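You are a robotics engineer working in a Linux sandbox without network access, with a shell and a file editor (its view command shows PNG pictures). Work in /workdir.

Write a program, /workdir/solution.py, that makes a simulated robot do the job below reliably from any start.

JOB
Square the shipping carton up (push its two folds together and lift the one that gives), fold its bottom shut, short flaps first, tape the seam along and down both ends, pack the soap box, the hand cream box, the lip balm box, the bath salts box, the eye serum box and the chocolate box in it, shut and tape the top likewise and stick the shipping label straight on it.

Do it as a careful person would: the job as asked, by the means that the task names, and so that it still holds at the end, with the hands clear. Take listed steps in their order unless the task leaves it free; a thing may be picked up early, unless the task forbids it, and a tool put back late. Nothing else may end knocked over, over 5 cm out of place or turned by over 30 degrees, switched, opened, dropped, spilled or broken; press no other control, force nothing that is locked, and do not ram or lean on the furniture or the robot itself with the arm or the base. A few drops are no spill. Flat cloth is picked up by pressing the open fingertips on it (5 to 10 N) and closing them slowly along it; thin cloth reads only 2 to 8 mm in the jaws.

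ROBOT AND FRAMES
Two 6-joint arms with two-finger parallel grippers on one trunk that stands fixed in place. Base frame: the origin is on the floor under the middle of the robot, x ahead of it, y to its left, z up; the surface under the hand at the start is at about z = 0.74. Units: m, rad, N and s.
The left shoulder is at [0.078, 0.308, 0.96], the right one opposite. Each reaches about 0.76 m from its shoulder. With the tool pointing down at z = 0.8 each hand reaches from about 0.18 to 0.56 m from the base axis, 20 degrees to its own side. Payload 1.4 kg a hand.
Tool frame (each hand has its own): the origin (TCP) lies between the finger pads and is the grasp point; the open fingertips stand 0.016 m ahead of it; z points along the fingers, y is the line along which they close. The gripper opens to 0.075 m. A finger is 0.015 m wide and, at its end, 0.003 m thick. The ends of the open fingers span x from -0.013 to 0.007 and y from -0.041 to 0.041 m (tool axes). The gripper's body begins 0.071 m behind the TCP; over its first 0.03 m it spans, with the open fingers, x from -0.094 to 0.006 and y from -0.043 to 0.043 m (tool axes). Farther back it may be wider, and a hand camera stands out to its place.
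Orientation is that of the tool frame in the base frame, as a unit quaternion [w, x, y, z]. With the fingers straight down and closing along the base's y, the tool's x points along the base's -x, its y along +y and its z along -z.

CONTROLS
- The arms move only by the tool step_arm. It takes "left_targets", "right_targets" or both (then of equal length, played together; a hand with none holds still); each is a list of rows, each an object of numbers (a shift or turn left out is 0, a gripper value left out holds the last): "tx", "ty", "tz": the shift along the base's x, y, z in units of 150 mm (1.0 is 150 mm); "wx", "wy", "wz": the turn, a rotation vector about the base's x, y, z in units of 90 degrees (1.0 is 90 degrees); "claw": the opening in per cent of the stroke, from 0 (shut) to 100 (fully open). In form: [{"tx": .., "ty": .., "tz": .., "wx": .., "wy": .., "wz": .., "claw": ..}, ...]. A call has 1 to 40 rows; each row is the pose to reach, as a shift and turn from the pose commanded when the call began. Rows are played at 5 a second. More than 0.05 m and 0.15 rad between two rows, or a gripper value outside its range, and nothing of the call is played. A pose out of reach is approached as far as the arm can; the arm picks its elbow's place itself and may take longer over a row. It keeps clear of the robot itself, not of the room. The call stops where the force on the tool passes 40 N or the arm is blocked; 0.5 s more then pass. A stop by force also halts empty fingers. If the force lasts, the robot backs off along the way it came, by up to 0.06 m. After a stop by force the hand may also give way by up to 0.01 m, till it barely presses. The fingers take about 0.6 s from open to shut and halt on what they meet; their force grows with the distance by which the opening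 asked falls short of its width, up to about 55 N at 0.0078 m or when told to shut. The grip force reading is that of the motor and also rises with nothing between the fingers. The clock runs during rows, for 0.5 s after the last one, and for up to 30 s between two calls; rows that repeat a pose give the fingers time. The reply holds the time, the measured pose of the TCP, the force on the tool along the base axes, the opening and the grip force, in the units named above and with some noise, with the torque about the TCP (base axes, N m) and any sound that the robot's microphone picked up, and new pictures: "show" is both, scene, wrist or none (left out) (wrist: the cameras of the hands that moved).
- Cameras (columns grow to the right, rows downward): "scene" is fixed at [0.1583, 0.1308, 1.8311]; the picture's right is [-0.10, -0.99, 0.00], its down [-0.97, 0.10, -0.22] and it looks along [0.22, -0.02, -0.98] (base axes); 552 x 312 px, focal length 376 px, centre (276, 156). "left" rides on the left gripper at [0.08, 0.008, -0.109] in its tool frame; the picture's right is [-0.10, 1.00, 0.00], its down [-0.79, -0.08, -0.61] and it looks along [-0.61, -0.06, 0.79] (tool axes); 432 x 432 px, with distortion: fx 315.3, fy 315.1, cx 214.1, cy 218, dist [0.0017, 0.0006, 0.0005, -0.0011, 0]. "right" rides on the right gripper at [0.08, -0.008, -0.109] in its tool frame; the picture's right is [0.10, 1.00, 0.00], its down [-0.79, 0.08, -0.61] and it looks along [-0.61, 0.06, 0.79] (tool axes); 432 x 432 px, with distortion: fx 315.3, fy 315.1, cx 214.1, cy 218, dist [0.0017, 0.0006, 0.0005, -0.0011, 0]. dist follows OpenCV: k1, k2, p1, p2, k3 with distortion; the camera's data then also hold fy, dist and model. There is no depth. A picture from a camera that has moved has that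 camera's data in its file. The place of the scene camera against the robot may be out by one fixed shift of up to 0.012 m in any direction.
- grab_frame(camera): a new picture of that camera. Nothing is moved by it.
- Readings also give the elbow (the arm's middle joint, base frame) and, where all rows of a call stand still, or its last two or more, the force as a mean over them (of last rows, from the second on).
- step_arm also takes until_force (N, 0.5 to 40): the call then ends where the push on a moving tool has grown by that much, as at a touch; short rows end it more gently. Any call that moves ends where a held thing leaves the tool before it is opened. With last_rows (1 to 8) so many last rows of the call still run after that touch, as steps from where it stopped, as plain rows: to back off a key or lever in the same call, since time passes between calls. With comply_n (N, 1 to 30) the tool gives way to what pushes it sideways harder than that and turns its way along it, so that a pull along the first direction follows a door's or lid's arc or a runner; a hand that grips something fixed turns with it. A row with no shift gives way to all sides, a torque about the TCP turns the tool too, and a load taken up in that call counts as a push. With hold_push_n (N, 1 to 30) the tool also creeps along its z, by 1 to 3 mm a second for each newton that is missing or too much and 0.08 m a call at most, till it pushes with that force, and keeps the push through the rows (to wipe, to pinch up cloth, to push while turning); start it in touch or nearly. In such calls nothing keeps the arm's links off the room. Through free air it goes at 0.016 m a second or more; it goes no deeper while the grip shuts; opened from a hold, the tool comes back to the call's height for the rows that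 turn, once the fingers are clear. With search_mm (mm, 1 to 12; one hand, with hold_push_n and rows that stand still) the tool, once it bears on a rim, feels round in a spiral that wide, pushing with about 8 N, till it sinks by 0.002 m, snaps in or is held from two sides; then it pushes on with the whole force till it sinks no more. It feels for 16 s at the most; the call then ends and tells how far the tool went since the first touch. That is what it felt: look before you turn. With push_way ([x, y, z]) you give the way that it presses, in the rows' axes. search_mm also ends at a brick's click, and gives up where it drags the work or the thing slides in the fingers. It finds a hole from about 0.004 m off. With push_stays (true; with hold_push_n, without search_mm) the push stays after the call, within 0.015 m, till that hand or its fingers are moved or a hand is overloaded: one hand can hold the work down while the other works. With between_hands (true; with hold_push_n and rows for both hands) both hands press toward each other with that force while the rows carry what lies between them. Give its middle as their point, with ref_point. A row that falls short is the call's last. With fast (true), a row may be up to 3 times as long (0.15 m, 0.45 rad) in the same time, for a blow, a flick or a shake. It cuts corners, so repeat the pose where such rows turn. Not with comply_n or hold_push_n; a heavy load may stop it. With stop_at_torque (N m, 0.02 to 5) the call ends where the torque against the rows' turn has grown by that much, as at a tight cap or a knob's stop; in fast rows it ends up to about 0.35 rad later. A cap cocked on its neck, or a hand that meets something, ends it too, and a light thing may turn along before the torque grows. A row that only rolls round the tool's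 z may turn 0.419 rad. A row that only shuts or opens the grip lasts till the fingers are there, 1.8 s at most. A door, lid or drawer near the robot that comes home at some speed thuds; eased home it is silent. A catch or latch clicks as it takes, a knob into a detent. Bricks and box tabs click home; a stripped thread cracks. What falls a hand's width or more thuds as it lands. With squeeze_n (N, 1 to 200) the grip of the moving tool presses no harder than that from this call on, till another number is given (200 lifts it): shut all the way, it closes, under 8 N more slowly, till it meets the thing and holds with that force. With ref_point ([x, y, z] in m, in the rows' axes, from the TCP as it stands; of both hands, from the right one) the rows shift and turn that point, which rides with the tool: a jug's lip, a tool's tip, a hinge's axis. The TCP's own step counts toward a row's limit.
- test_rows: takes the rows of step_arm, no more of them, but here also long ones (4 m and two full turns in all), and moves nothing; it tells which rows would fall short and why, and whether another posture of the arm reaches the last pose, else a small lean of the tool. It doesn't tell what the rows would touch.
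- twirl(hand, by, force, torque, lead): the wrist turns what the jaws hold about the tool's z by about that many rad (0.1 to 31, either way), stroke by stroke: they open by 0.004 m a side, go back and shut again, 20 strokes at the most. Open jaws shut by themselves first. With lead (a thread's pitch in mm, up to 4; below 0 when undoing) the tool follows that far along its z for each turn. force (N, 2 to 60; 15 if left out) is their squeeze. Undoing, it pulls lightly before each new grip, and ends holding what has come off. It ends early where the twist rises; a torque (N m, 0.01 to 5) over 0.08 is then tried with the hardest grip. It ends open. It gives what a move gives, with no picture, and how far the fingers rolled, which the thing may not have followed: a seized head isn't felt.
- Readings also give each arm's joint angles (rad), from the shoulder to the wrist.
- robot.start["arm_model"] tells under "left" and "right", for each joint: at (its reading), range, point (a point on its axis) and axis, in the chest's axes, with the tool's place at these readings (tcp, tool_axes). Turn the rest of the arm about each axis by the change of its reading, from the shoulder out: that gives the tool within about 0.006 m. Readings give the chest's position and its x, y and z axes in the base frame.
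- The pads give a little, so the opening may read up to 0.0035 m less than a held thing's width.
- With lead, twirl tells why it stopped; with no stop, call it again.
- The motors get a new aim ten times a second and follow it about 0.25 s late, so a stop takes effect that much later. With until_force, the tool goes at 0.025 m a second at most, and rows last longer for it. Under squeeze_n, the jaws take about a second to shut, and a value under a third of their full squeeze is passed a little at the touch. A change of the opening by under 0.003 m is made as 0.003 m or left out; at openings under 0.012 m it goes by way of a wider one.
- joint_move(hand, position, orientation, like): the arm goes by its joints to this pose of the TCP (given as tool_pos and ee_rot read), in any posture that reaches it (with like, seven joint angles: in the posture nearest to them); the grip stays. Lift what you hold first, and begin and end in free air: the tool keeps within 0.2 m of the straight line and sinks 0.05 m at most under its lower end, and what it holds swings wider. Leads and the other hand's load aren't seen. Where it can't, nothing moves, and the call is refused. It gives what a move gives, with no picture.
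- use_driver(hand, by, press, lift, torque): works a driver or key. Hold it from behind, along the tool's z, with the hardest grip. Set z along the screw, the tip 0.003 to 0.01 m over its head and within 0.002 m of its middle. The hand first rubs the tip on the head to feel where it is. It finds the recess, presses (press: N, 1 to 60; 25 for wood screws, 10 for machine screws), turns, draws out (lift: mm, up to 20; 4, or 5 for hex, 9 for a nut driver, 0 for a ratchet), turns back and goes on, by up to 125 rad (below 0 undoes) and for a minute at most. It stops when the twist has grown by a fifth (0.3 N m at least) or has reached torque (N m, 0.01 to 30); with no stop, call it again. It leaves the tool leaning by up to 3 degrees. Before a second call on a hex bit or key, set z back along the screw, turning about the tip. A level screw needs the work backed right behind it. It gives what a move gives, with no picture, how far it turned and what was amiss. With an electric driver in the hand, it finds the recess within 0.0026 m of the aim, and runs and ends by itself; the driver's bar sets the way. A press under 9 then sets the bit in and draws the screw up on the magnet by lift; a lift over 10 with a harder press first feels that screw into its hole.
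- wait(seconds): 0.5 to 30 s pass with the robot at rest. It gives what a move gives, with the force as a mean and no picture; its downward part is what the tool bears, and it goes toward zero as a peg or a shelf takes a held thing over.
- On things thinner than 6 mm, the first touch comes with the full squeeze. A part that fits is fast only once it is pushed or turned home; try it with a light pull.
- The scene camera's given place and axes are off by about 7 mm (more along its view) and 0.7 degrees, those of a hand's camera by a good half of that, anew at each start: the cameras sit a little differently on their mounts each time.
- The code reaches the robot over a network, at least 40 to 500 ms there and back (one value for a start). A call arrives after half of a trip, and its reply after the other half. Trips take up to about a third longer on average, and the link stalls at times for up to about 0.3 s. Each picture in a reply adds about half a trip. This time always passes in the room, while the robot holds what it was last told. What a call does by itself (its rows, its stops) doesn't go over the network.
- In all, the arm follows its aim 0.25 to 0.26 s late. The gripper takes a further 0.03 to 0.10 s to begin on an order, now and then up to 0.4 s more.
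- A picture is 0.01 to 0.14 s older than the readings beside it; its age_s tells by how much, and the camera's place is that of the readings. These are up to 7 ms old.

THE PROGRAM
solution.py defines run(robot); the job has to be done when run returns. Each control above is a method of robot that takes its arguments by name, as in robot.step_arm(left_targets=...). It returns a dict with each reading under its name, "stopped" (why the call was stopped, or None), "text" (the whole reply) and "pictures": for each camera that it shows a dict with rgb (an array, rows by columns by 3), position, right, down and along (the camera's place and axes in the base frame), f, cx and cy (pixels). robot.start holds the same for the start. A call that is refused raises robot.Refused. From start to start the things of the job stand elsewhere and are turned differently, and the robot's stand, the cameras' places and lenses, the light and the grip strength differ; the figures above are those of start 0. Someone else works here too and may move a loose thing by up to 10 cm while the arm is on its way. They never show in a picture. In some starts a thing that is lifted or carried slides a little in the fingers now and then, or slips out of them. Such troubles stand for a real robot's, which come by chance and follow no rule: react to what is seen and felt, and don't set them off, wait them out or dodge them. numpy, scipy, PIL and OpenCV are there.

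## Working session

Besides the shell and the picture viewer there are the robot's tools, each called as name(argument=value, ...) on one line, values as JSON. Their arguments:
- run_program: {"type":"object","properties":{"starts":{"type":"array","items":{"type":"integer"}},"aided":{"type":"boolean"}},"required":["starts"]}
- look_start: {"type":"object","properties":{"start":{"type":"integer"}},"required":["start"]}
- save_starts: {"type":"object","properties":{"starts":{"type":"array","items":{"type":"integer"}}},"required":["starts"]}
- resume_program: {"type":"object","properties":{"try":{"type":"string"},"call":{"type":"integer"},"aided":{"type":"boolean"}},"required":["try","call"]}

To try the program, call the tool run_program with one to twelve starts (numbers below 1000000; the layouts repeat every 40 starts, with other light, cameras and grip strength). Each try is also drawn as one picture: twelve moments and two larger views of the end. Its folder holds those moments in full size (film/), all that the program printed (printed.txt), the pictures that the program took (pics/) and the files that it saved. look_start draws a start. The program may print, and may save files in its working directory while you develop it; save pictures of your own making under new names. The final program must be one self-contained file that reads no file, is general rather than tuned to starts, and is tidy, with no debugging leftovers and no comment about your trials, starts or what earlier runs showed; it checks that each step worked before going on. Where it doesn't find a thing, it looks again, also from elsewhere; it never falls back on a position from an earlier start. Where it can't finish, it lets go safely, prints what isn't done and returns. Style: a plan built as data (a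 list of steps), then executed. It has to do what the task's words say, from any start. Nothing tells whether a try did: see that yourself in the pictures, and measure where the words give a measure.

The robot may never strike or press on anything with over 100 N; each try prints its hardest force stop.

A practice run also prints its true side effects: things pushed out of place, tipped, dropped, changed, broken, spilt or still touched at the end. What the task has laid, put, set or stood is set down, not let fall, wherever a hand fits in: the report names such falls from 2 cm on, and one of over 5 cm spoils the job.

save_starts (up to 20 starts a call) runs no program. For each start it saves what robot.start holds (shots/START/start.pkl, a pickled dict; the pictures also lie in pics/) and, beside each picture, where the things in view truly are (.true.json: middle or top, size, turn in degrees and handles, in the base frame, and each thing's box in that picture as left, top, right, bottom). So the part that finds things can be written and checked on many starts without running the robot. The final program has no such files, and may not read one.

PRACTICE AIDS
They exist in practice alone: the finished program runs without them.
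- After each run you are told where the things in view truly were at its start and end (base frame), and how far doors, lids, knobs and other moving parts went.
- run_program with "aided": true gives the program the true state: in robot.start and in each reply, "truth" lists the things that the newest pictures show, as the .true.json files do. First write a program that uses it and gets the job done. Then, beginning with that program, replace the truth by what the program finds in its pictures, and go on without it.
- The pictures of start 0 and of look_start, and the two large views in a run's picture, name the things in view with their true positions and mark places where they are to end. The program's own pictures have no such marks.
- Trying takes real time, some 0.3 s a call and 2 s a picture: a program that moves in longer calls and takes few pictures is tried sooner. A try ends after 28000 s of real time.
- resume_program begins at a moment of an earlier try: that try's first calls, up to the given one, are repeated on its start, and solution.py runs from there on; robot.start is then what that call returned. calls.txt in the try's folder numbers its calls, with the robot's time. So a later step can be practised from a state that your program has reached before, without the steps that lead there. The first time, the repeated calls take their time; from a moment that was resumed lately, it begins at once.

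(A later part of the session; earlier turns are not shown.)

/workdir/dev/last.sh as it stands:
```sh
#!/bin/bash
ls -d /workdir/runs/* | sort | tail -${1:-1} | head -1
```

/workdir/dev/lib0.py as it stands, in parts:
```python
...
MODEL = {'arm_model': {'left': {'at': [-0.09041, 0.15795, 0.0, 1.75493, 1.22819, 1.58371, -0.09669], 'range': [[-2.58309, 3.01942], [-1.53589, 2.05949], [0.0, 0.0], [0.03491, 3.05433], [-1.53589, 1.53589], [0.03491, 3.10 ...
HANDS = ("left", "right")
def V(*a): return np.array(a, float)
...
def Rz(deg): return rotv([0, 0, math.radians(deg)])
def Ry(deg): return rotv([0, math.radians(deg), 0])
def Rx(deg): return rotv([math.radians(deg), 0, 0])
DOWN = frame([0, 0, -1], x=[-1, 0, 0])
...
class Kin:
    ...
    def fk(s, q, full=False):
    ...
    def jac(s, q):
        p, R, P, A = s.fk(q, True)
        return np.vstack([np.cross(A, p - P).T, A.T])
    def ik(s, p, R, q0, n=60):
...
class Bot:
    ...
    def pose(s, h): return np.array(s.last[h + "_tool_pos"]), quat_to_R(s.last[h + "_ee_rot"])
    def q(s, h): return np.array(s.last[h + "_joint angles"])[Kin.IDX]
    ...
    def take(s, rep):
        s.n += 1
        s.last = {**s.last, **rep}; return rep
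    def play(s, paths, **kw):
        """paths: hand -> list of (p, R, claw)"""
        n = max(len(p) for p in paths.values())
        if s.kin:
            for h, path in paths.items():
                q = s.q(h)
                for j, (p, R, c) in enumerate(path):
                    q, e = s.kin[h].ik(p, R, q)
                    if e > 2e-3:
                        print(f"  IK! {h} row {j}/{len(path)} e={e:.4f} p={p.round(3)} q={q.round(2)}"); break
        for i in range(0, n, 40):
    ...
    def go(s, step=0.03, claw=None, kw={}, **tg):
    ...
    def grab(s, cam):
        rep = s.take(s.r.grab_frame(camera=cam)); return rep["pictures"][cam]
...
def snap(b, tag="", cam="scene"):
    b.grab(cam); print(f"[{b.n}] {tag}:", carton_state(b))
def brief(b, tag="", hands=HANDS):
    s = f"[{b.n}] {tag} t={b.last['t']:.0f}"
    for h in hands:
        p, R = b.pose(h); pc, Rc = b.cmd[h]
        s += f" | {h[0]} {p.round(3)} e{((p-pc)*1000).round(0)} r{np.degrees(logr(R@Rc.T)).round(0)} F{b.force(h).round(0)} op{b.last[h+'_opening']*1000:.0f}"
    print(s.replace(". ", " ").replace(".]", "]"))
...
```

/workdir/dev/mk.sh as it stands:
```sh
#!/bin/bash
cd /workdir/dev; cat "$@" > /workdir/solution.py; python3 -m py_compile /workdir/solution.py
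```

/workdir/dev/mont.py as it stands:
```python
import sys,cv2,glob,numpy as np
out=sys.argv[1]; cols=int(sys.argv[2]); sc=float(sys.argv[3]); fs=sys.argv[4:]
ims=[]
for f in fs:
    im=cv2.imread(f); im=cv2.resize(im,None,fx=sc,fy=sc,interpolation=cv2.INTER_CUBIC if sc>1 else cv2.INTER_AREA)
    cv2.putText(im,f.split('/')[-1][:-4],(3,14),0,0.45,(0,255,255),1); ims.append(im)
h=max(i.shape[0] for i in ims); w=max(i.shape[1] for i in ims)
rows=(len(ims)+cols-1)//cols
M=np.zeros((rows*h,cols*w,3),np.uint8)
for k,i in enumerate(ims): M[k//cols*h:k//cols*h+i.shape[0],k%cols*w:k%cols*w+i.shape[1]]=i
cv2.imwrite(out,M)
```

View /tmp/m.png

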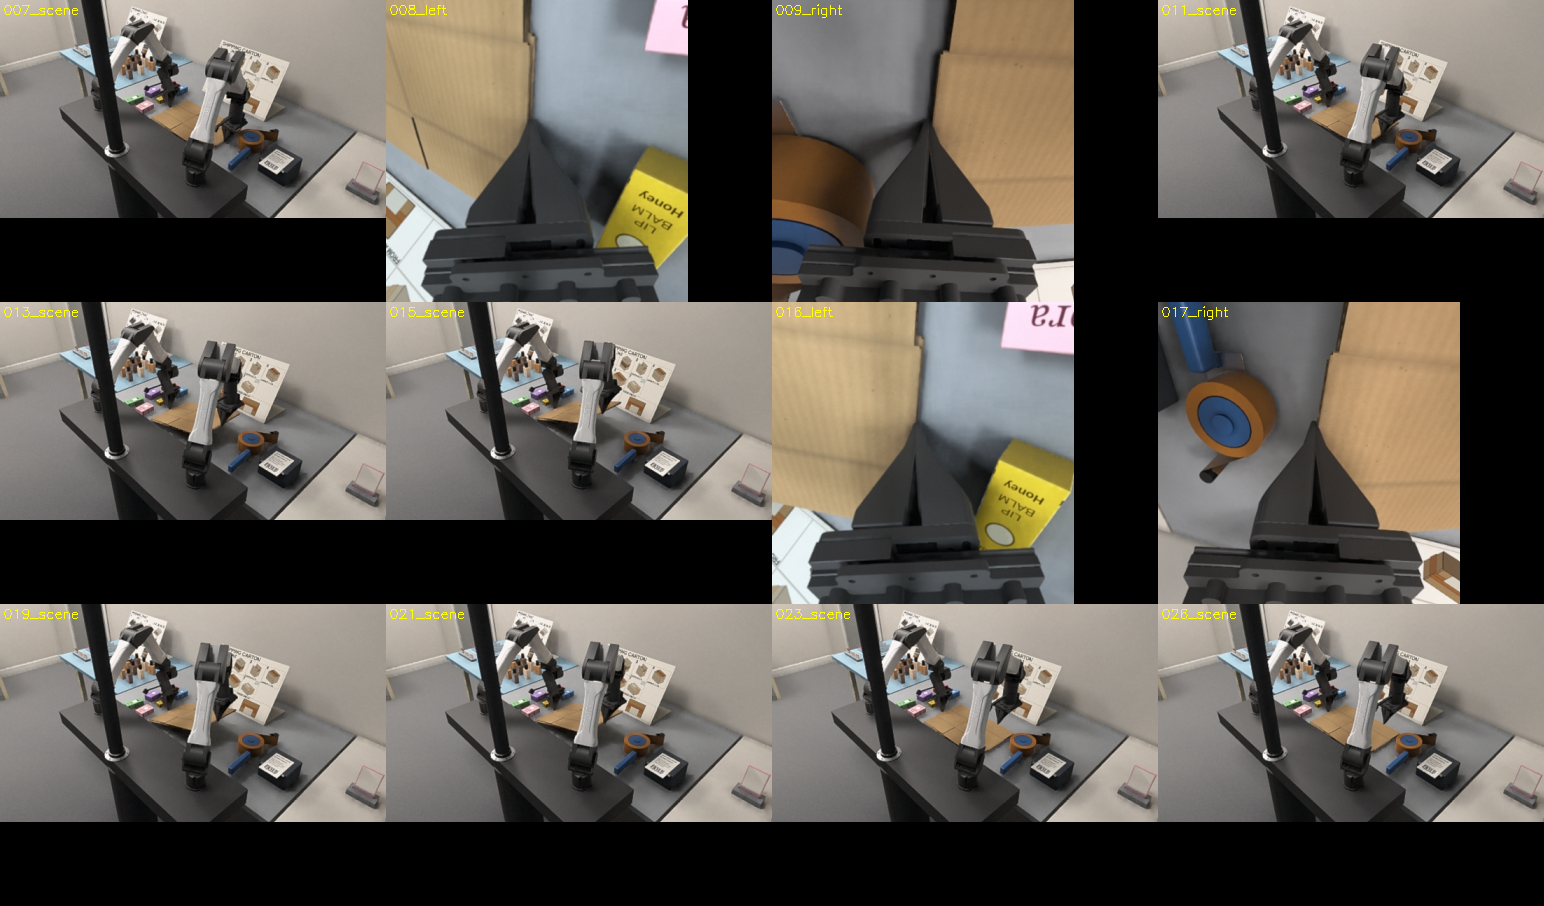

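```bash
cd /workdir/dev && python3 - <<'E'
s=open('lib0.py').read()
s=s.replace('''        s.last = {**s.last, **rep}; return rep
''','''        s.last = {**s.last, **rep}; return rep
    def log(s):
        import pickle
        with open("log.pkl", "ab") as f:
            pickle.dump(dict(n=s.n, cmd=dict(s.cmd), **{k: v for k, v in s.last.items() if k != "pictures"}), f)
    def bias(s, h, p, R, F, at=None, M=(0, 0, 0)):
        """pose to command so that the tool stands at p, R while it exerts F at the point 'at'"""
        k = s.kin[h]; q, e = k.ik(np.array(p, float), R, s.q(h))
        F = np.array(F, float); M = np.array(M, float) + (np.cross(np.array(at) - p, F) if at is not None else 0)
        return k.fk(q + k.jac(q).T @ np.r_[F, M] / KP)
''')
s=s.replace('''                break
        return rep
''','''                break
        s.log()
        return rep
''')
s=s.replace('HANDS = (','KP = np.array([80, 80, 80, 10, 10, 10.0])\nHANDS = (')
open('lib0.py','w').write(s)
E
cat > e3.py <<'E'
def run(robot):
    b = Bot(robot)
    cx, cy = 0.385, 0.11
    RL = Rx(-8) @ DOWN; RR = Rx(8) @ DOWN
    def L(tip, F=(0, 0, 0)): return b.bias('left', np.array(tip) - 0.016 * RL[:, 2], RL, F, tip)
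    def Rr(tip, F=(0, 0, 0)): return b.bias('right', np.array(tip) - 0.016 * RR[:, 2], RR, F, tip)
    b.go(left=L([cx, cy + 0.125, 0.85]), right=Rr([cx, cy - 0.272, 0.85]), claw=0)
    b.go(left=L([cx, cy + 0.125, 0.755]), right=Rr([cx, cy - 0.272, 0.76]))
    b.go(left=L([cx, cy + 0.125, 0.72]), step=0.005, kw=dict(until_force=3))
    b.go(right=Rr([cx, cy - 0.272, 0.72]), step=0.005, kw=dict(until_force=3)); brief(b, 'touch')
    zl = b.pose('left')[0][2] + 0.016 * RL[2, 2]; zr = b.pose('right')[0][2] + 0.016 * RR[2, 2]
    for F in (4, 12, 20, 28, 34):
        b.go(left=L([cx, cy + 0.116, zl], (0, -F, 0)), right=Rr([cx, cy - 0.264, zr + 0.001], (0, F, 0)), step=0.008); brief(b, F); snap(b, F, 'right')
    for dz in (0.01, 0.03):
        b.go(right=Rr([cx, cy - 0.264, zr + dz], (0, F, 0)), step=0.005); brief(b, F); snap(b, F, 'right')
    snap(b)
E
./mk.sh lib0.py e3.py
```

```text
(no output)
```

run_program(starts=[19], aided=true)

```text
start 19: the program ran to its end; ended at 27 s after 19 calls; force stops 0; side effects: order box right is still touched; order box left is still touched; order balm is still touched; picture: runs/009_start19/film.png
truly, at the start (base frame, m): shipping carton middle [0.385, 0.11, 0.742], turned -90.0 degrees; soap box middle [0.29, 0.31, 0.754], turned -86.0 degrees; shipping carton inside top [0.343, 0.11, 0.818], turned -90.0 degrees; hand cream box middle [0.29, 0.405, 0.755], turned -95.0 degrees; lip balm box middle [0.412, 0.31, 0.752], turned -93.0 degrees; bath salts box middle [0.412, 0.405, 0.756], turned -84.0 degrees; eye serum box middle [0.534, 0.31, 0.756], turned -88.0 degrees; chocolate box middle [0.534, 0.405, 0.751], turned -94.0 degrees; shipping label middle [0.37, -0.41, 0.815], turned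 -90.0 degrees; shipping carton back bottom flap middle [0.299, -0.04, 0.751], turned to 0.0 degrees (shut 90.0, open 0.0); shipping carton back wall middle [0.385, -0.04, 0.751], turned to 178.0 degrees (shut 90.0, open 0.0); shipping carton front bottom flap middle [0.299, 0.11, 0.742], turned to 0.0 degrees (shut 90.0, open 0.0); shipping carton left bottom flap middle [0.303, 0.145, 0.748], turned to 0.0 degrees (shut 90.0, open 0.0); shipping carton left wall middle [0.385, 0.145, 0.748], turned to 2.0 degrees (shut 90.0, open 0.0); shipping carton back top flap middle [0.471, -0.04, 0.751], turned to 0.0 degrees (shut 90.0, open 0.0); shipping carton front top flap middle [0.471, 0.11, 0.742], turned to 0.0 degrees (shut 90.0, open 0.0)
truly, at the end (base frame, m): shipping carton middle [0.395, 0.188, 0.758], turned -85.0 degrees; soap box middle [0.29, 0.312, 0.754], turned -85.0 degrees; shipping carton inside top [0.352, 0.195, 0.834], turned -85.0 degrees; hand cream box middle [0.29, 0.405, 0.755], turned -95.0 degrees; lip balm box middle [0.412, 0.321, 0.752], turned -94.0 degrees; bath salts box middle [0.412, 0.405, 0.756], turned -84.0 degrees; eye serum box middle [0.535, 0.318, 0.756], turned -97.0 degrees; chocolate box middle [0.534, 0.405, 0.751], turned -94.0 degrees; shipping label middle [0.37, -0.41, 0.815], turned -90.0 degrees; shipping carton left wall middle [0.392, 0.224, 0.759], turned to 2.1 degrees (shut 90.0, open 0.0); shipping carton right wall middle [0.412, 0.006, 0.788], turned to 2.1 degrees (shut 90.0, open 0.0); shipping carton left top flap middle [0.474, 0.231, 0.759], turned to 0.0 degrees (shut 90.0, open 0.0); shipping carton left bottom flap middle [0.31, 0.216, 0.759], turned to 0.0 degrees (shut 90.0, open 0.0); shipping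 carton right bottom flap middle [0.33, -0.001, 0.788], turned to -0.0 degrees (shut 90.0, open 0.0); shipping carton back wall middle [0.409, 0.042, 0.789], turned to 177.9 degrees (shut 90.0, open 0.0); shipping carton front top flap middle [0.481, 0.196, 0.758], turned to 0.0 degrees (shut 90.0, open 0.0)
truly, parts that move: shipping carton back bottom flap turns from 90 (shut) to 0 (open) degrees: 0 at the start, 0 to 0 on the way, 0 at the end; shipping carton back wall turns from 90 (shut) to 0 (open) degrees: 178 at the start, 177.8 to 178 on the way, 177.9 at the end; shipping carton front bottom flap turns from 90 (shut) to 0 (open) degrees: 0 at the start, 0 to 0 on the way, 0 at the end; shipping carton left bottom flap turns from 90 (shut) to 0 (open) degrees: 0 at the start, 0 to 0 on the way, 0 at the end; shipping carton left wall turns from 90 (shut) to 0 (open) degrees: 2 at the start, 2 to 2.2 on the way, 2.1 at the end; shipping carton back top flap turns from 90 (shut) to 0 (open) degrees: 0 at the start, 0 to 0 on the way, 0 at the end; shipping carton front top flap turns from 90 (shut) to 0 (open) degrees: 0 at the start, 0 to 0 on the way, 0 at the end; shipping carton left top flap turns from 90 (shut) to 0 (open) degrees: 0 at the start, 0 to 0 on the way, 0 at the end
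  [3] NOTE ['stopped in row 6 (left hand): the force on the tool changed by as much as was asked; the commanded pose now li']
  [4] NOTE ['stopped in row 7 (right hand): the force on the tool changed by as much as was asked; the commanded pose now l']
[4] touch t=8 | l [0.386 0.236 0.754] e[-2  0  0] r[ 0  0 -0] F[-1 -0  1] op0 | r [ 0.387 -0.165  0.756] e[0 0 0] r[0 0 0] F[2 1 0] op0
[5] 4 t=9 | l [0.386 0.222 0.756] e[-0 12 -2] r[ 2  0 -0] F[1 3 1] op0 | r [ 0.384 -0.153  0.758] e[ -5 -16  -3] r[-3  1 -0] F[ 2 -3 -1] op0
[6] 4: C[0.385, 0.112, 0.742] yaw -90.0 tilt 0 Bw=178 Lb=0 Lt=0 Lw=2 Rb=-0 Rw=2
[7] 12 t=11 | l [0.387 0.219 0.756] e[ -1  45 -10] r[10 -0 -0] F[-2 11  0] op0 | r [ 0.384 -0.15   0.759] e[-11 -53 -15] r[-11   2  -1] F[  1 -11  -1] op0
[8] 12: C[0.385, 0.112, 0.742] yaw -90.0 tilt 0 Bw=178 Lb=0 Lt=0 Lw=2 Rb=-0 Rw=2
[9] 20 t=13 | l [0.388 0.217 0.756] e[  2  77 -23] r[18 -1  1] F[ 1 18 -1] op0 | r [ 0.384 -0.148  0.76 ] e[-13 -88 -31] r[-20   3  -2] F[  0 -18  -1] op0
[10] 20: C[0.384, 0.112, 0.742] yaw -90.0 tilt 0 Bw=178 Lb=0 Lt=0 Lw=2 Rb=-0 Rw=2
[11] 28 t=15 | l [0.391 0.214 0.756] e[  8 106 -39] r[26 -3  2] F[-0 26 -0] op0 | r [ 0.383 -0.146  0.76 ] e[ -12 -121  -52] r[-28   3  -4] F[  1 -27  -0] op0
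[12] 28: C[0.385, 0.112, 0.742] yaw -90.0 tilt 0 Bw=178 Lb=0 Lt=0 Lw=2 Rb=-0 Rw=2
  [13] NOTE ['stops so far: 1', 'stopped in row 4 (left hand): the arm was blocked (hand on something outside); the commanded pose is now the m']
[13] 34 t=17 | l [0.387 0.226 0.754] e[0 0 0] r[0 0 0] F[ 0 -1 -0] op0 | r [ 0.377 -0.152  0.758] e[0 0 0] r[0 0 0] F[0 1 0] op0
[14] 34: C[0.385, 0.112, 0.742] yaw -90.0 tilt 0 Bw=178 Lb=0 Lt=0 Lw=2 Rb=-0 Rw=2
  [15] NOTE ['stops so far: 1']
[15] 34 t=25 | l [0.391 0.289 0.757] e[ 4 63  2] r[13 -1  2] F[ 0 19  1] op0 | r [ 0.406 -0.076  0.792] e[ 16 -75 -46] r[-16   1  -9] F[ -0 -22   1] op0
[16] 34: C[0.393, 0.186, 0.752] yaw -86.0 tilt 5 Bw=178 Ft=0 Lb=0 Lt=0 Lw=2 Rb=-0 Rw=2
  [17] NOTE ['stops so far: 1']
[17] 34 t=26 | l [0.391 0.29  0.757] e[ 4 64  2] r[13 -1  2] F[ 1 17  0] op0 | r [ 0.412 -0.073  0.812] e[ 24 -70 -45] r[-15  -0  -9] F[  2 -19   1] op0
[18] 34: C[0.395, 0.188, 0.758] yaw -85.0 tilt 8 Bw=178 Ft=0 Lb=0 Lt=0 Lw=2 Rb=-0 Rw=2
[19] : C[0.395, 0.188, 0.758] yaw -85.0 tilt 8 Bw=178 Ft=0 Lb=0 Lt=0 Lw=2 Rb=-0 Rw=2
```

```bash
cd /workdir; R=$(dev/last.sh); echo $R; ls $R; python3 dev/mont.py /tmp/m.png 4 0.7 $(ls $R/pics/*.png | tail -n +4 )
```

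```text
/workdir/runs/009_start19
calls.txt
film
film.png
log.pkl
pics
printed.txt
solution.py
```

View /tmp/m.png

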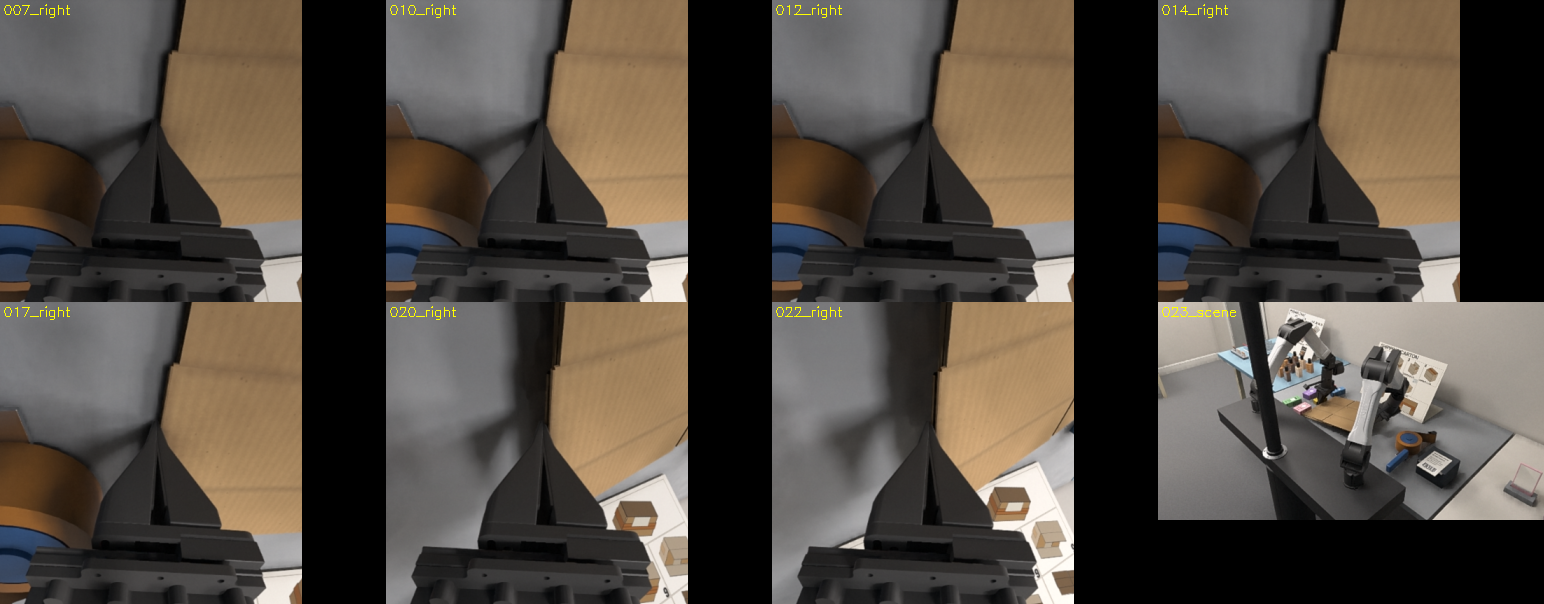

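```bash
cd /workdir/dev && cat > e4.py <<'E'
def run(robot):
    b = Bot(robot)
    cx, cy = 0.385, 0.11
    RL = Rx(-15) @ Ry(-10) @ DOWN; RR = Rx(8) @ DOWN
    TL = V(0, 0.039, 0.016)
    print((RL @ TL), RL @ V(0, -0.039, 0.016))
    def L(tip, F=(0, 0, 0)): return b.bias('left', np.array(tip) - RL @ TL, RL, F, tip)
    def Rr(tip, F=(0, 0, 0)): return b.bias('right', np.array(tip) - 0.016 * RR[:, 2], RR, F, tip)
    b.go(right=Rr([cx, cy - 0.272, 0.85]), claw=0)
    b.go(left=L([0.315, 0.08, 0.85]))
    b.go(left=L([0.315, 0.08, 0.765]), right=Rr([cx, cy - 0.272, 0.76])); b.grab('left')
    b.go(left=L([0.315, 0.08, 0.72]), step=0.005, kw=dict(until_force=3))
    b.go(right=Rr([cx, cy - 0.272, 0.72]), step=0.005, kw=dict(until_force=3)); brief(b, 'touch'); b.grab('left')
    zl = (b.pose('left')[0] + RL @ TL)[2]; zr = b.pose('right')[0][2] + 0.016 * RR[2, 2]
    for y in (0.074, 0.068, 0.062):
        b.go(left=L([0.315, y, zl], (0, -1, -2)), step=0.002); brief(b, y, ['left']); print((b.pose('left')[0] + b.pose('left')[1] @ TL).round(4)); snap(b, y, 'left')
E
./mk.sh lib0.py e4.py
```

```text
(no output)
```

run_program(starts=[19], aided=true)

```text
start 19: the program ran to its end; ended at 15 s after 13 calls; force stops 0; side effects: order box left bottom is still touched; picture: runs/010_start19/film.png
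truly, at the start (base frame, m): shipping carton middle [0.385, 0.11, 0.742], turned -90.0 degrees; soap box middle [0.29, 0.31, 0.754], turned -86.0 degrees; shipping carton inside top [0.343, 0.11, 0.818], turned -90.0 degrees; hand cream box middle [0.29, 0.405, 0.755], turned -95.0 degrees; lip balm box middle [0.412, 0.31, 0.752], turned -93.0 degrees; bath salts box middle [0.412, 0.405, 0.756], turned -84.0 degrees; eye serum box middle [0.534, 0.31, 0.756], turned -88.0 degrees; chocolate box middle [0.534, 0.405, 0.751], turned -94.0 degrees; shipping label middle [0.37, -0.41, 0.815], turned -90.0 degrees; shipping carton back bottom flap middle [0.299, -0.04, 0.751], turned to 0.0 degrees (shut 90.0, open 0.0); shipping carton back wall middle [0.385, -0.04, 0.751], turned to 178.0 degrees (shut 90.0, open 0.0); shipping carton front bottom flap middle [0.299, 0.11, 0.742], turned to 0.0 degrees (shut 90.0, open 0.0); shipping carton left bottom flap middle [0.303, 0.145, 0.748], turned to 0.0 degrees (shut 90.0, open 0.0); shipping carton left wall middle [0.385, 0.145, 0.748], turned to 2.0 degrees (shut 90.0, open 0.0); shipping carton back top flap middle [0.471, -0.04, 0.751], turned to 0.0 degrees (shut 90.0, open 0.0); shipping carton front top flap middle [0.471, 0.11, 0.742], turned to 0.0 degrees (shut 90.0, open 0.0)
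truly, at the end (base frame, m): shipping carton middle [0.383, 0.105, 0.742], turned -89.0 degrees; soap box middle [0.29, 0.31, 0.754], turned -86.0 degrees; shipping carton inside top [0.341, 0.104, 0.818], turned -89.0 degrees; hand cream box middle [0.29, 0.405, 0.755], turned -95.0 degrees; lip balm box middle [0.412, 0.31, 0.752], turned -93.0 degrees; bath salts box middle [0.412, 0.405, 0.756], turned -84.0 degrees; eye serum box middle [0.534, 0.31, 0.756], turned -88.0 degrees; chocolate box middle [0.534, 0.405, 0.751], turned -94.0 degrees; shipping label middle [0.37, -0.41, 0.815], turned -90.0 degrees; shipping carton front bottom flap middle [0.297, 0.103, 0.742], turned to -0.0 degrees (shut 90.0, open 0.0); shipping carton right wall middle [0.387, -0.08, 0.744], turned to 2.0 degrees (shut 90.0, open 0.0); blue tape gun middle [0.409, -0.253, 0.769], turned 5.0 degrees; shipping carton left bottom flap middle [0.3, 0.138, 0.748], turned to 0.4 degrees (shut 90.0, open 0.0); shipping carton back bottom flap middle [0.3, -0.047, 0.751], turned to 0.0 degrees (shut 90.0, open 0.0); shipping carton right bottom flap middle [0.305, -0.082, 0.744], turned to -0.0 degrees (shut 90.0, open 0.0); shipping carton back wall middle [0.387, -0.045, 0.751], turned to 178.0 degrees (shut 90.0, open 0.0)
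truly, parts that move: shipping carton back bottom flap turns from 90 (shut) to 0 (open) degrees: 0 at the start, 0 to 0 on the way, 0 at the end; shipping carton back wall turns from 90 (shut) to 0 (open) degrees: 178 at the start, 178 to 178 on the way, 178 at the end; shipping carton front bottom flap turns from 90 (shut) to 0 (open) degrees: 0 at the start, 0 to 0 on the way, -0 at the end; shipping carton left bottom flap turns from 90 (shut) to 0 (open) degrees: 0 at the start, 0 to 0.4 on the way, 0.4 at the end; shipping carton left wall turns from 90 (shut) to 0 (open) degrees: 2 at the start, 2 to 2 on the way, 2 at the end; shipping carton back top flap turns from 90 (shut) to 0 (open) degrees: 0 at the start, 0 to 0 on the way, 0 at the end; shipping carton front top flap turns from 90 (shut) to 0 (open) degrees: 0 at the start, 0 to 0 on the way, 0 at the end; shipping carton right wall turns from 90 (shut) to 0 (open) degrees: 2 at the start, 2 to 2 on the way, 2 at the end
[ 0.00277837  0.03359292 -0.02531396] [ 0.00277837 -0.0417493  -0.00512608]
  [5] NOTE ['stopped in row 5 (left hand): the force on the tool changed by as much as was asked; the commanded pose now li']
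  [6] NOTE ['stopped in row 8 (right hand): the force on the tool changed by as much as was asked; the commanded pose now l']
[6] touch t=10 | l [0.313 0.046 0.781] e[-1 -1 -0] r[ 0  0 -0] F[-0 -0  1] op75 | r [ 0.387 -0.166  0.756] e[0 0 0] r[0 0 0] F[1 0 0] op0
[8] 0.074 t=12 | l [0.312 0.039 0.781] e[0 2 2] r[ 0 -0  0] F[-1  2  1] op75
[0.3143 0.0729 0.7554]
[9] 0.074: C[0.384, 0.109, 0.742] yaw -90.0 tilt 0 Bb=0 Bt=0 Bw=178 Fb=-0 Lb=0 Lw=2
[10] 0.068 t=13 | l [0.31  0.034 0.781] e[-1  3  2] r[ 0 -0 -0] F[-1  2  2] op75
[0.3132 0.0675 0.7556]
[11] 0.068: C[0.384, 0.107, 0.742] yaw -89.0 tilt 0 Bb=0 Bt=0 Bw=178 Fb=-0 Lb=0 Lw=2
[12] 0.062 t=15 | l [0.31  0.031 0.781] e[-1  5  1] r[ 1  0 -0] F[-1  4  2] op75
[0.3128 0.0643 0.7554]
[13] 0.062: C[0.383, 0.105, 0.742] yaw -89.0 tilt 0 Bb=0 Bt=0 Bw=178 Fb=-0 Lb=0 Lw=2
```

```bash
cd /workdir; R=$(dev/last.sh); echo $R; python3 dev/mont.py /tmp/m.png 3 1.2 $(ls $R/pics/*.png | tail -n +4 )
```

```text
/workdir/runs/010_start19
```

View /tmp/m.png

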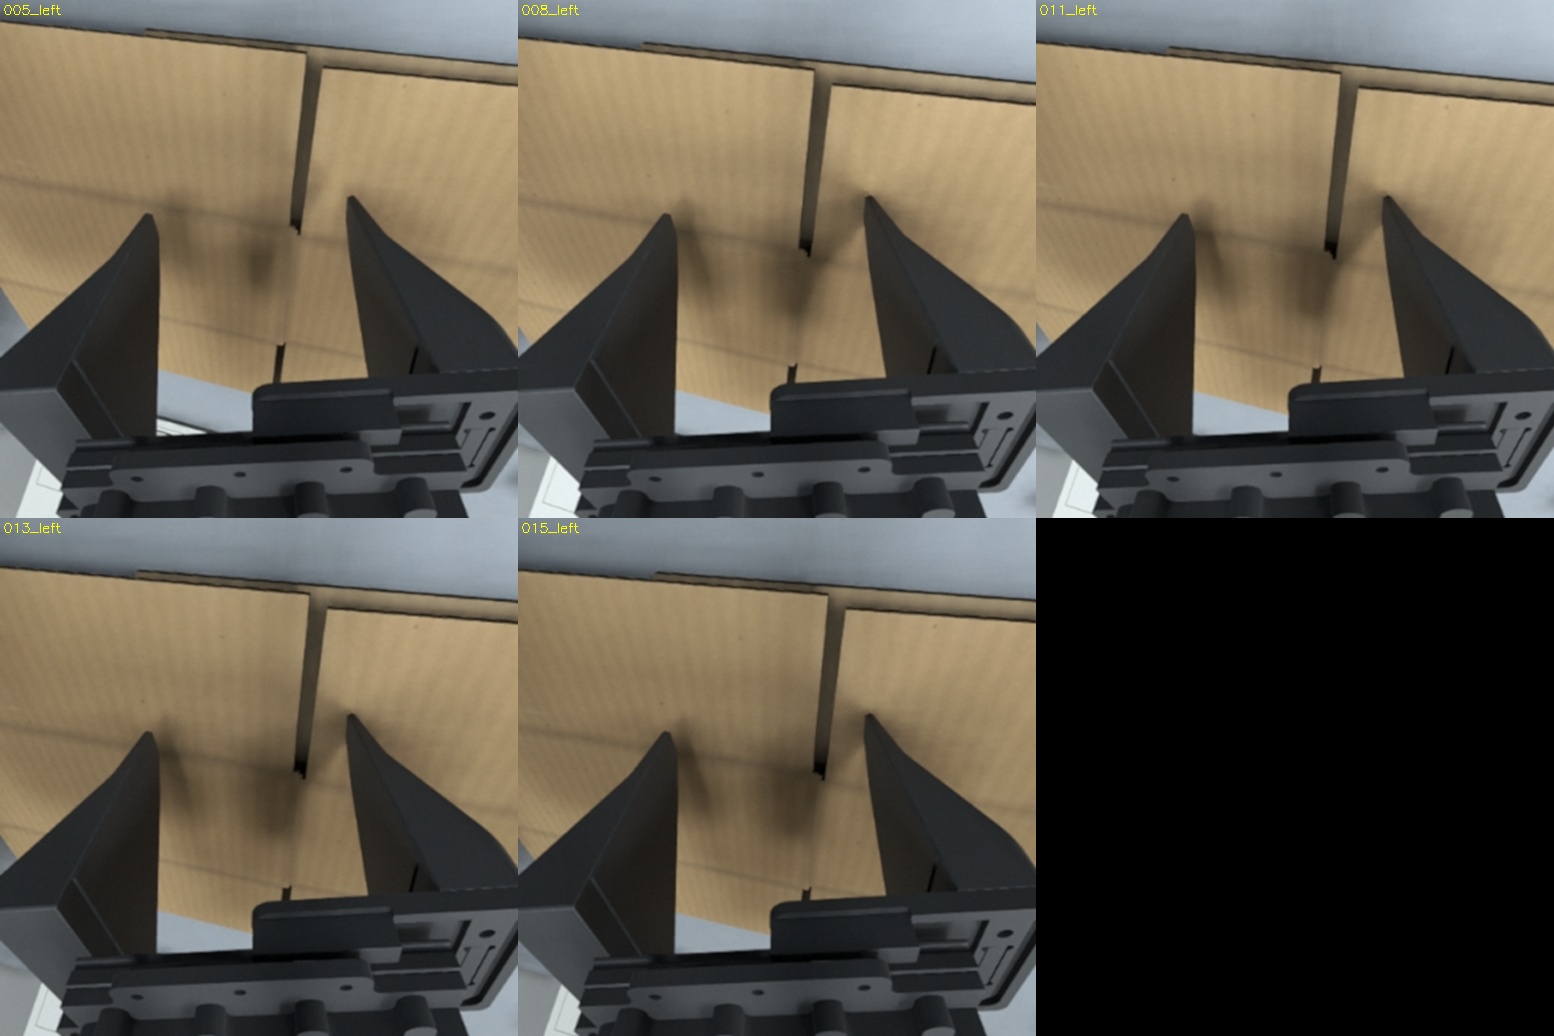

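```bash
cd /workdir/dev && cat > e4.py <<'E'
def run(robot):
    b = Bot(robot)
    cx, cy = 0.385, 0.11
    RL = Ry(-25) @ Rz(-90) @ DOWN; RR = Rx(8) @ DOWN
    TL = V(0, 0, 0.016)
    def L(tip, F=(0, 0, 0)): return b.bias('left', np.array(tip) - RL @ TL, RL, F, tip)
    def Rr(tip, F=(0, 0, 0)): return b.bias('right', np.array(tip) - 0.016 * RR[:, 2], RR, F, tip)
    b.go(right=Rr([cx, cy - 0.272, 0.85]), left=L([0.29, 0.2, 0.90]), claw=0)
    b.go(left=L([0.245, 0.09, 0.80]))
    b.go(left=L([0.245, 0.09, 0.76]), right=Rr([cx, cy - 0.272, 0.76])); b.grab('left')
    b.go(left=L([0.245, 0.09, 0.72]), step=0.005, kw=dict(until_force=3))
    b.go(right=Rr([cx, cy - 0.272, 0.72]), step=0.005, kw=dict(until_force=3)); brief(b, 'touch')
    zl = (b.pose('left')[0] + RL @ TL)[2]; zr = b.pose('right')[0][2] + 0.016 * RR[2, 2]
    b.go(left=[L([0.245, 0.09, zl + 0.009]), L([0.275, 0.09, zl + 0.007])], step=0.004); brief(b); snap(b, '', 'left')
    b.go(left=L([0.273, 0.09, zl + 0.003], (0, 0, -8)), step=0.004); brief(b); snap(b, '', 'left')
    b.go(right=Rr([cx, cy - 0.264, zr + 0.001], (0, 3, 0)), step=0.005); brief(b); snap(b)
    for th0, th1 in ((0, 10), (10, 25), (25, 50)):
        path = []
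        for th in np.linspace(th0, th1, 9)[1:]:
            t = math.radians(th)
            path.append((*Rr([cx, cy - 0.114 - 0.15 * math.cos(t), zr + 0.15 * math.sin(t)], (0, 3 * math.cos(t), 0)), None))
        b.play({'right': path}); brief(b, th1); snap(b, '', 'left'); snap(b)
E
./mk.sh lib0.py e4.py
```

```text
(no output)
```

run_program(starts=[19], aided=true)

```text
start 19: the program ran to its end; ended at 25 s after 21 calls; force stops 0; side effects: none; picture: runs/011_start19/film.png
truly, at the start (base frame, m): shipping carton middle [0.385, 0.11, 0.742], turned -90.0 degrees; soap box middle [0.29, 0.31, 0.754], turned -86.0 degrees; shipping carton inside top [0.343, 0.11, 0.818], turned -90.0 degrees; hand cream box middle [0.29, 0.405, 0.755], turned -95.0 degrees; lip balm box middle [0.412, 0.31, 0.752], turned -93.0 degrees; bath salts box middle [0.412, 0.405, 0.756], turned -84.0 degrees; eye serum box middle [0.534, 0.31, 0.756], turned -88.0 degrees; chocolate box middle [0.534, 0.405, 0.751], turned -94.0 degrees; shipping label middle [0.37, -0.41, 0.815], turned -90.0 degrees; shipping carton back bottom flap middle [0.299, -0.04, 0.751], turned to 0.0 degrees (shut 90.0, open 0.0); shipping carton back wall middle [0.385, -0.04, 0.751], turned to 178.0 degrees (shut 90.0, open 0.0); shipping carton front bottom flap middle [0.299, 0.11, 0.742], turned to 0.0 degrees (shut 90.0, open 0.0); shipping carton left bottom flap middle [0.303, 0.145, 0.748], turned to 0.0 degrees (shut 90.0, open 0.0); shipping carton left wall middle [0.385, 0.145, 0.748], turned to 2.0 degrees (shut 90.0, open 0.0); shipping carton back top flap middle [0.471, -0.04, 0.751], turned to 0.0 degrees (shut 90.0, open 0.0); shipping carton front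 top flap middle [0.471, 0.11, 0.742], turned to 0.0 degrees (shut 90.0, open 0.0)
truly, at the end (base frame, m): shipping carton middle [0.385, 0.11, 0.742], turned -90.0 degrees; soap box middle [0.29, 0.31, 0.754], turned -86.0 degrees; shipping carton inside top [0.343, 0.11, 0.818], turned -90.0 degrees; hand cream box middle [0.29, 0.405, 0.755], turned -95.0 degrees; bath salts box middle [0.412, 0.405, 0.756], turned -84.0 degrees; eye serum box middle [0.534, 0.31, 0.756], turned -88.0 degrees; chocolate box middle [0.534, 0.405, 0.751], turned -94.0 degrees; shipping label middle [0.37, -0.41, 0.815], turned -90.0 degrees; shipping carton front bottom flap middle [0.299, 0.11, 0.742], turned to 0.0 degrees (shut 90.0, open 0.0); shipping carton left bottom flap middle [0.303, 0.145, 0.748], turned to 0.0 degrees (shut 90.0, open 0.0); shipping carton left wall middle [0.385, 0.145, 0.748], turned to 2.0 degrees (shut 90.0, open 0.0); shipping carton back wall middle [0.385, -0.04, 0.751], turned to 178.0 degrees (shut 90.0, open 0.0); shipping carton back bottom flap middle [0.299, -0.04, 0.751], turned to 0.0 degrees (shut 90.0, open 0.0); shipping carton back top flap middle [0.471, -0.04, 0.751], turned to 0.0 degrees (shut 90.0, open 0.0); blue tape gun middle [0.409, -0.253, 0.769], turned 5.0 degrees; shipping carton left top flap middle [0.467, 0.145, 0.748], turned to 0.0 degrees (shut 90.0, open 0.0)
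truly, parts that move: shipping carton back bottom flap turns from 90 (shut) to 0 (open) degrees: 0 at the start, 0 to 0 on the way, 0 at the end; shipping carton back wall turns from 90 (shut) to 0 (open) degrees: 178 at the start, 178 to 178 on the way, 178 at the end; shipping carton front bottom flap turns from 90 (shut) to 0 (open) degrees: 0 at the start, 0 to 0 on the way, 0 at the end; shipping carton left bottom flap turns from 90 (shut) to 0 (open) degrees: 0 at the start, 0 to 0 on the way, 0 at the end; shipping carton left wall turns from 90 (shut) to 0 (open) degrees: 2 at the start, 2 to 2 on the way, 2 at the end; shipping carton back top flap turns from 90 (shut) to 0 (open) degrees: 0 at the start, 0 to 0 on the way, 0 at the end; shipping carton front top flap turns from 90 (shut) to 0 (open) degrees: 0 at the start, 0 to 0 on the way, 0 at the end; shipping carton left top flap turns from 90 (shut) to 0 (open) degrees: 0 at the start, 0 to 0 on the way, 0 at the end
  [3] NOTE ["left hand out of reach, approached as far as the arm can: row 1 (row 1: the arm would meet the robot's body; s"]
  [5] NOTE ["left hand out of reach, approached as far as the arm can: row 1 (row 1: the arm would meet the robot's body; s"]
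  [6] NOTE ['stopped in row 13 (right hand): the force on the tool changed by as much as was asked; the commanded pose now ']
[6] touch t=10 | l [0.239 0.088 0.8  ] e[0 0 0] r[-0  0  0] F[-0 -1  0] op0 | r [ 0.384 -0.164  0.786] e[0 0 0] r[0 0 0] F[ 0  1 -0] op0
[7]  t=13 | l [0.266 0.092 0.807] e[-2  2 -0] r[ 0  0 -0] F[-1  2  1] op0 | r [ 0.384 -0.164  0.786] e[0 0 0] r[0 0 0] F[-0 -0 -0] op0
[8] : C[0.385, 0.11, 0.742] yaw -90.0 tilt 0 Bb=0 Bt=0 Bw=178 Fb=0 Lb=0 Lw=2
[9]  t=15 | l [0.25  0.097 0.788] e[ 0 -0 -0] r[ 0 -0 -0] F[ 2 -1 -1] op0 | r [ 0.384 -0.164  0.786] e[0 0 0] r[0 0 0] F[ 0 -0 -0] op0
[10] : C[0.385, 0.11, 0.742] yaw -90.0 tilt 0 Bb=0 Bt=0 Bw=178 Fb=0 Lb=0 Lw=2
[11]  t=17 | l [0.251 0.097 0.788] e[ 1 -0  0] r[ 0 -0 -0] F[-1  1  0] op0 | r [ 0.386 -0.144  0.79 ] e[-1 -3 -0] r[-0  0 -0] F[0 1 0] op0
[12] : C[0.385, 0.11, 0.742] yaw -90.0 tilt 0 Bb=0 Bt=0 Bw=178 Fb=0 Lb=0 Lw=2
[13] 10 t=20 | l [0.251 0.097 0.788] e[ 1 -0  0] r[ 0 -0 -0] F[-1 -0  0] op0 | r [ 0.386 -0.141  0.813] e[-1 -2 -1] r[ 0  0 -0] F[-2 -1 -0] op0
[14] : C[0.385, 0.11, 0.742] yaw -90.0 tilt 0 Bb=0 Bt=0 Bw=178 Fb=0 Lb=0 Lw=2
[15] : C[0.385, 0.11, 0.742] yaw -90.0 tilt 0 Bb=0 Bt=0 Bw=178 Fb=0 Lb=0 Lw=2
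[16] 25 t=22 | l [0.251 0.097 0.788] e[ 1 -0 -0] r[ 0 -0 -0] F[0 0 1] op0 | r [ 0.385 -0.13   0.849] e[-2 -2 -2] r[ 0  0 -0] F[ 2  0 -0] op0
[17] : C[0.385, 0.11, 0.742] yaw -90.0 tilt 0 Bb=0 Bt=0 Bw=178 Fb=0 Lb=0 Lw=2
[18] : C[0.385, 0.11, 0.742] yaw -90.0 tilt 0 Bb=0 Bt=0 Bw=178 Fb=0 Lb=0 Lw=2
[19] 50 t=25 | l [0.251 0.097 0.788] e[ 1 -0 -0] r[ 0 -0 -0] F[-1  0 -0] op0 | r [ 0.387 -0.092  0.903] e[1 0 1] r[ 1 -1  0] F[-2 -0  0] op0
[20] : C[0.385, 0.11, 0.742] yaw -90.0 tilt 0 Bb=0 Bt=0 Bw=178 Fb=0 Lb=0 Lw=2
[21] : C[0.385, 0.11, 0.742] yaw -90.0 tilt 0 Bb=0 Bt=0 Bw=178 Fb=0 Lb=0 Lw=2
```

```bash
cd /workdir; R=$(dev/last.sh); echo $R; python3 dev/mont.py /tmp/m.png 4 0.8 $(ls $R/pics/*.png | tail -n +4 )
```

```text
/workdir/runs/011_start19
```

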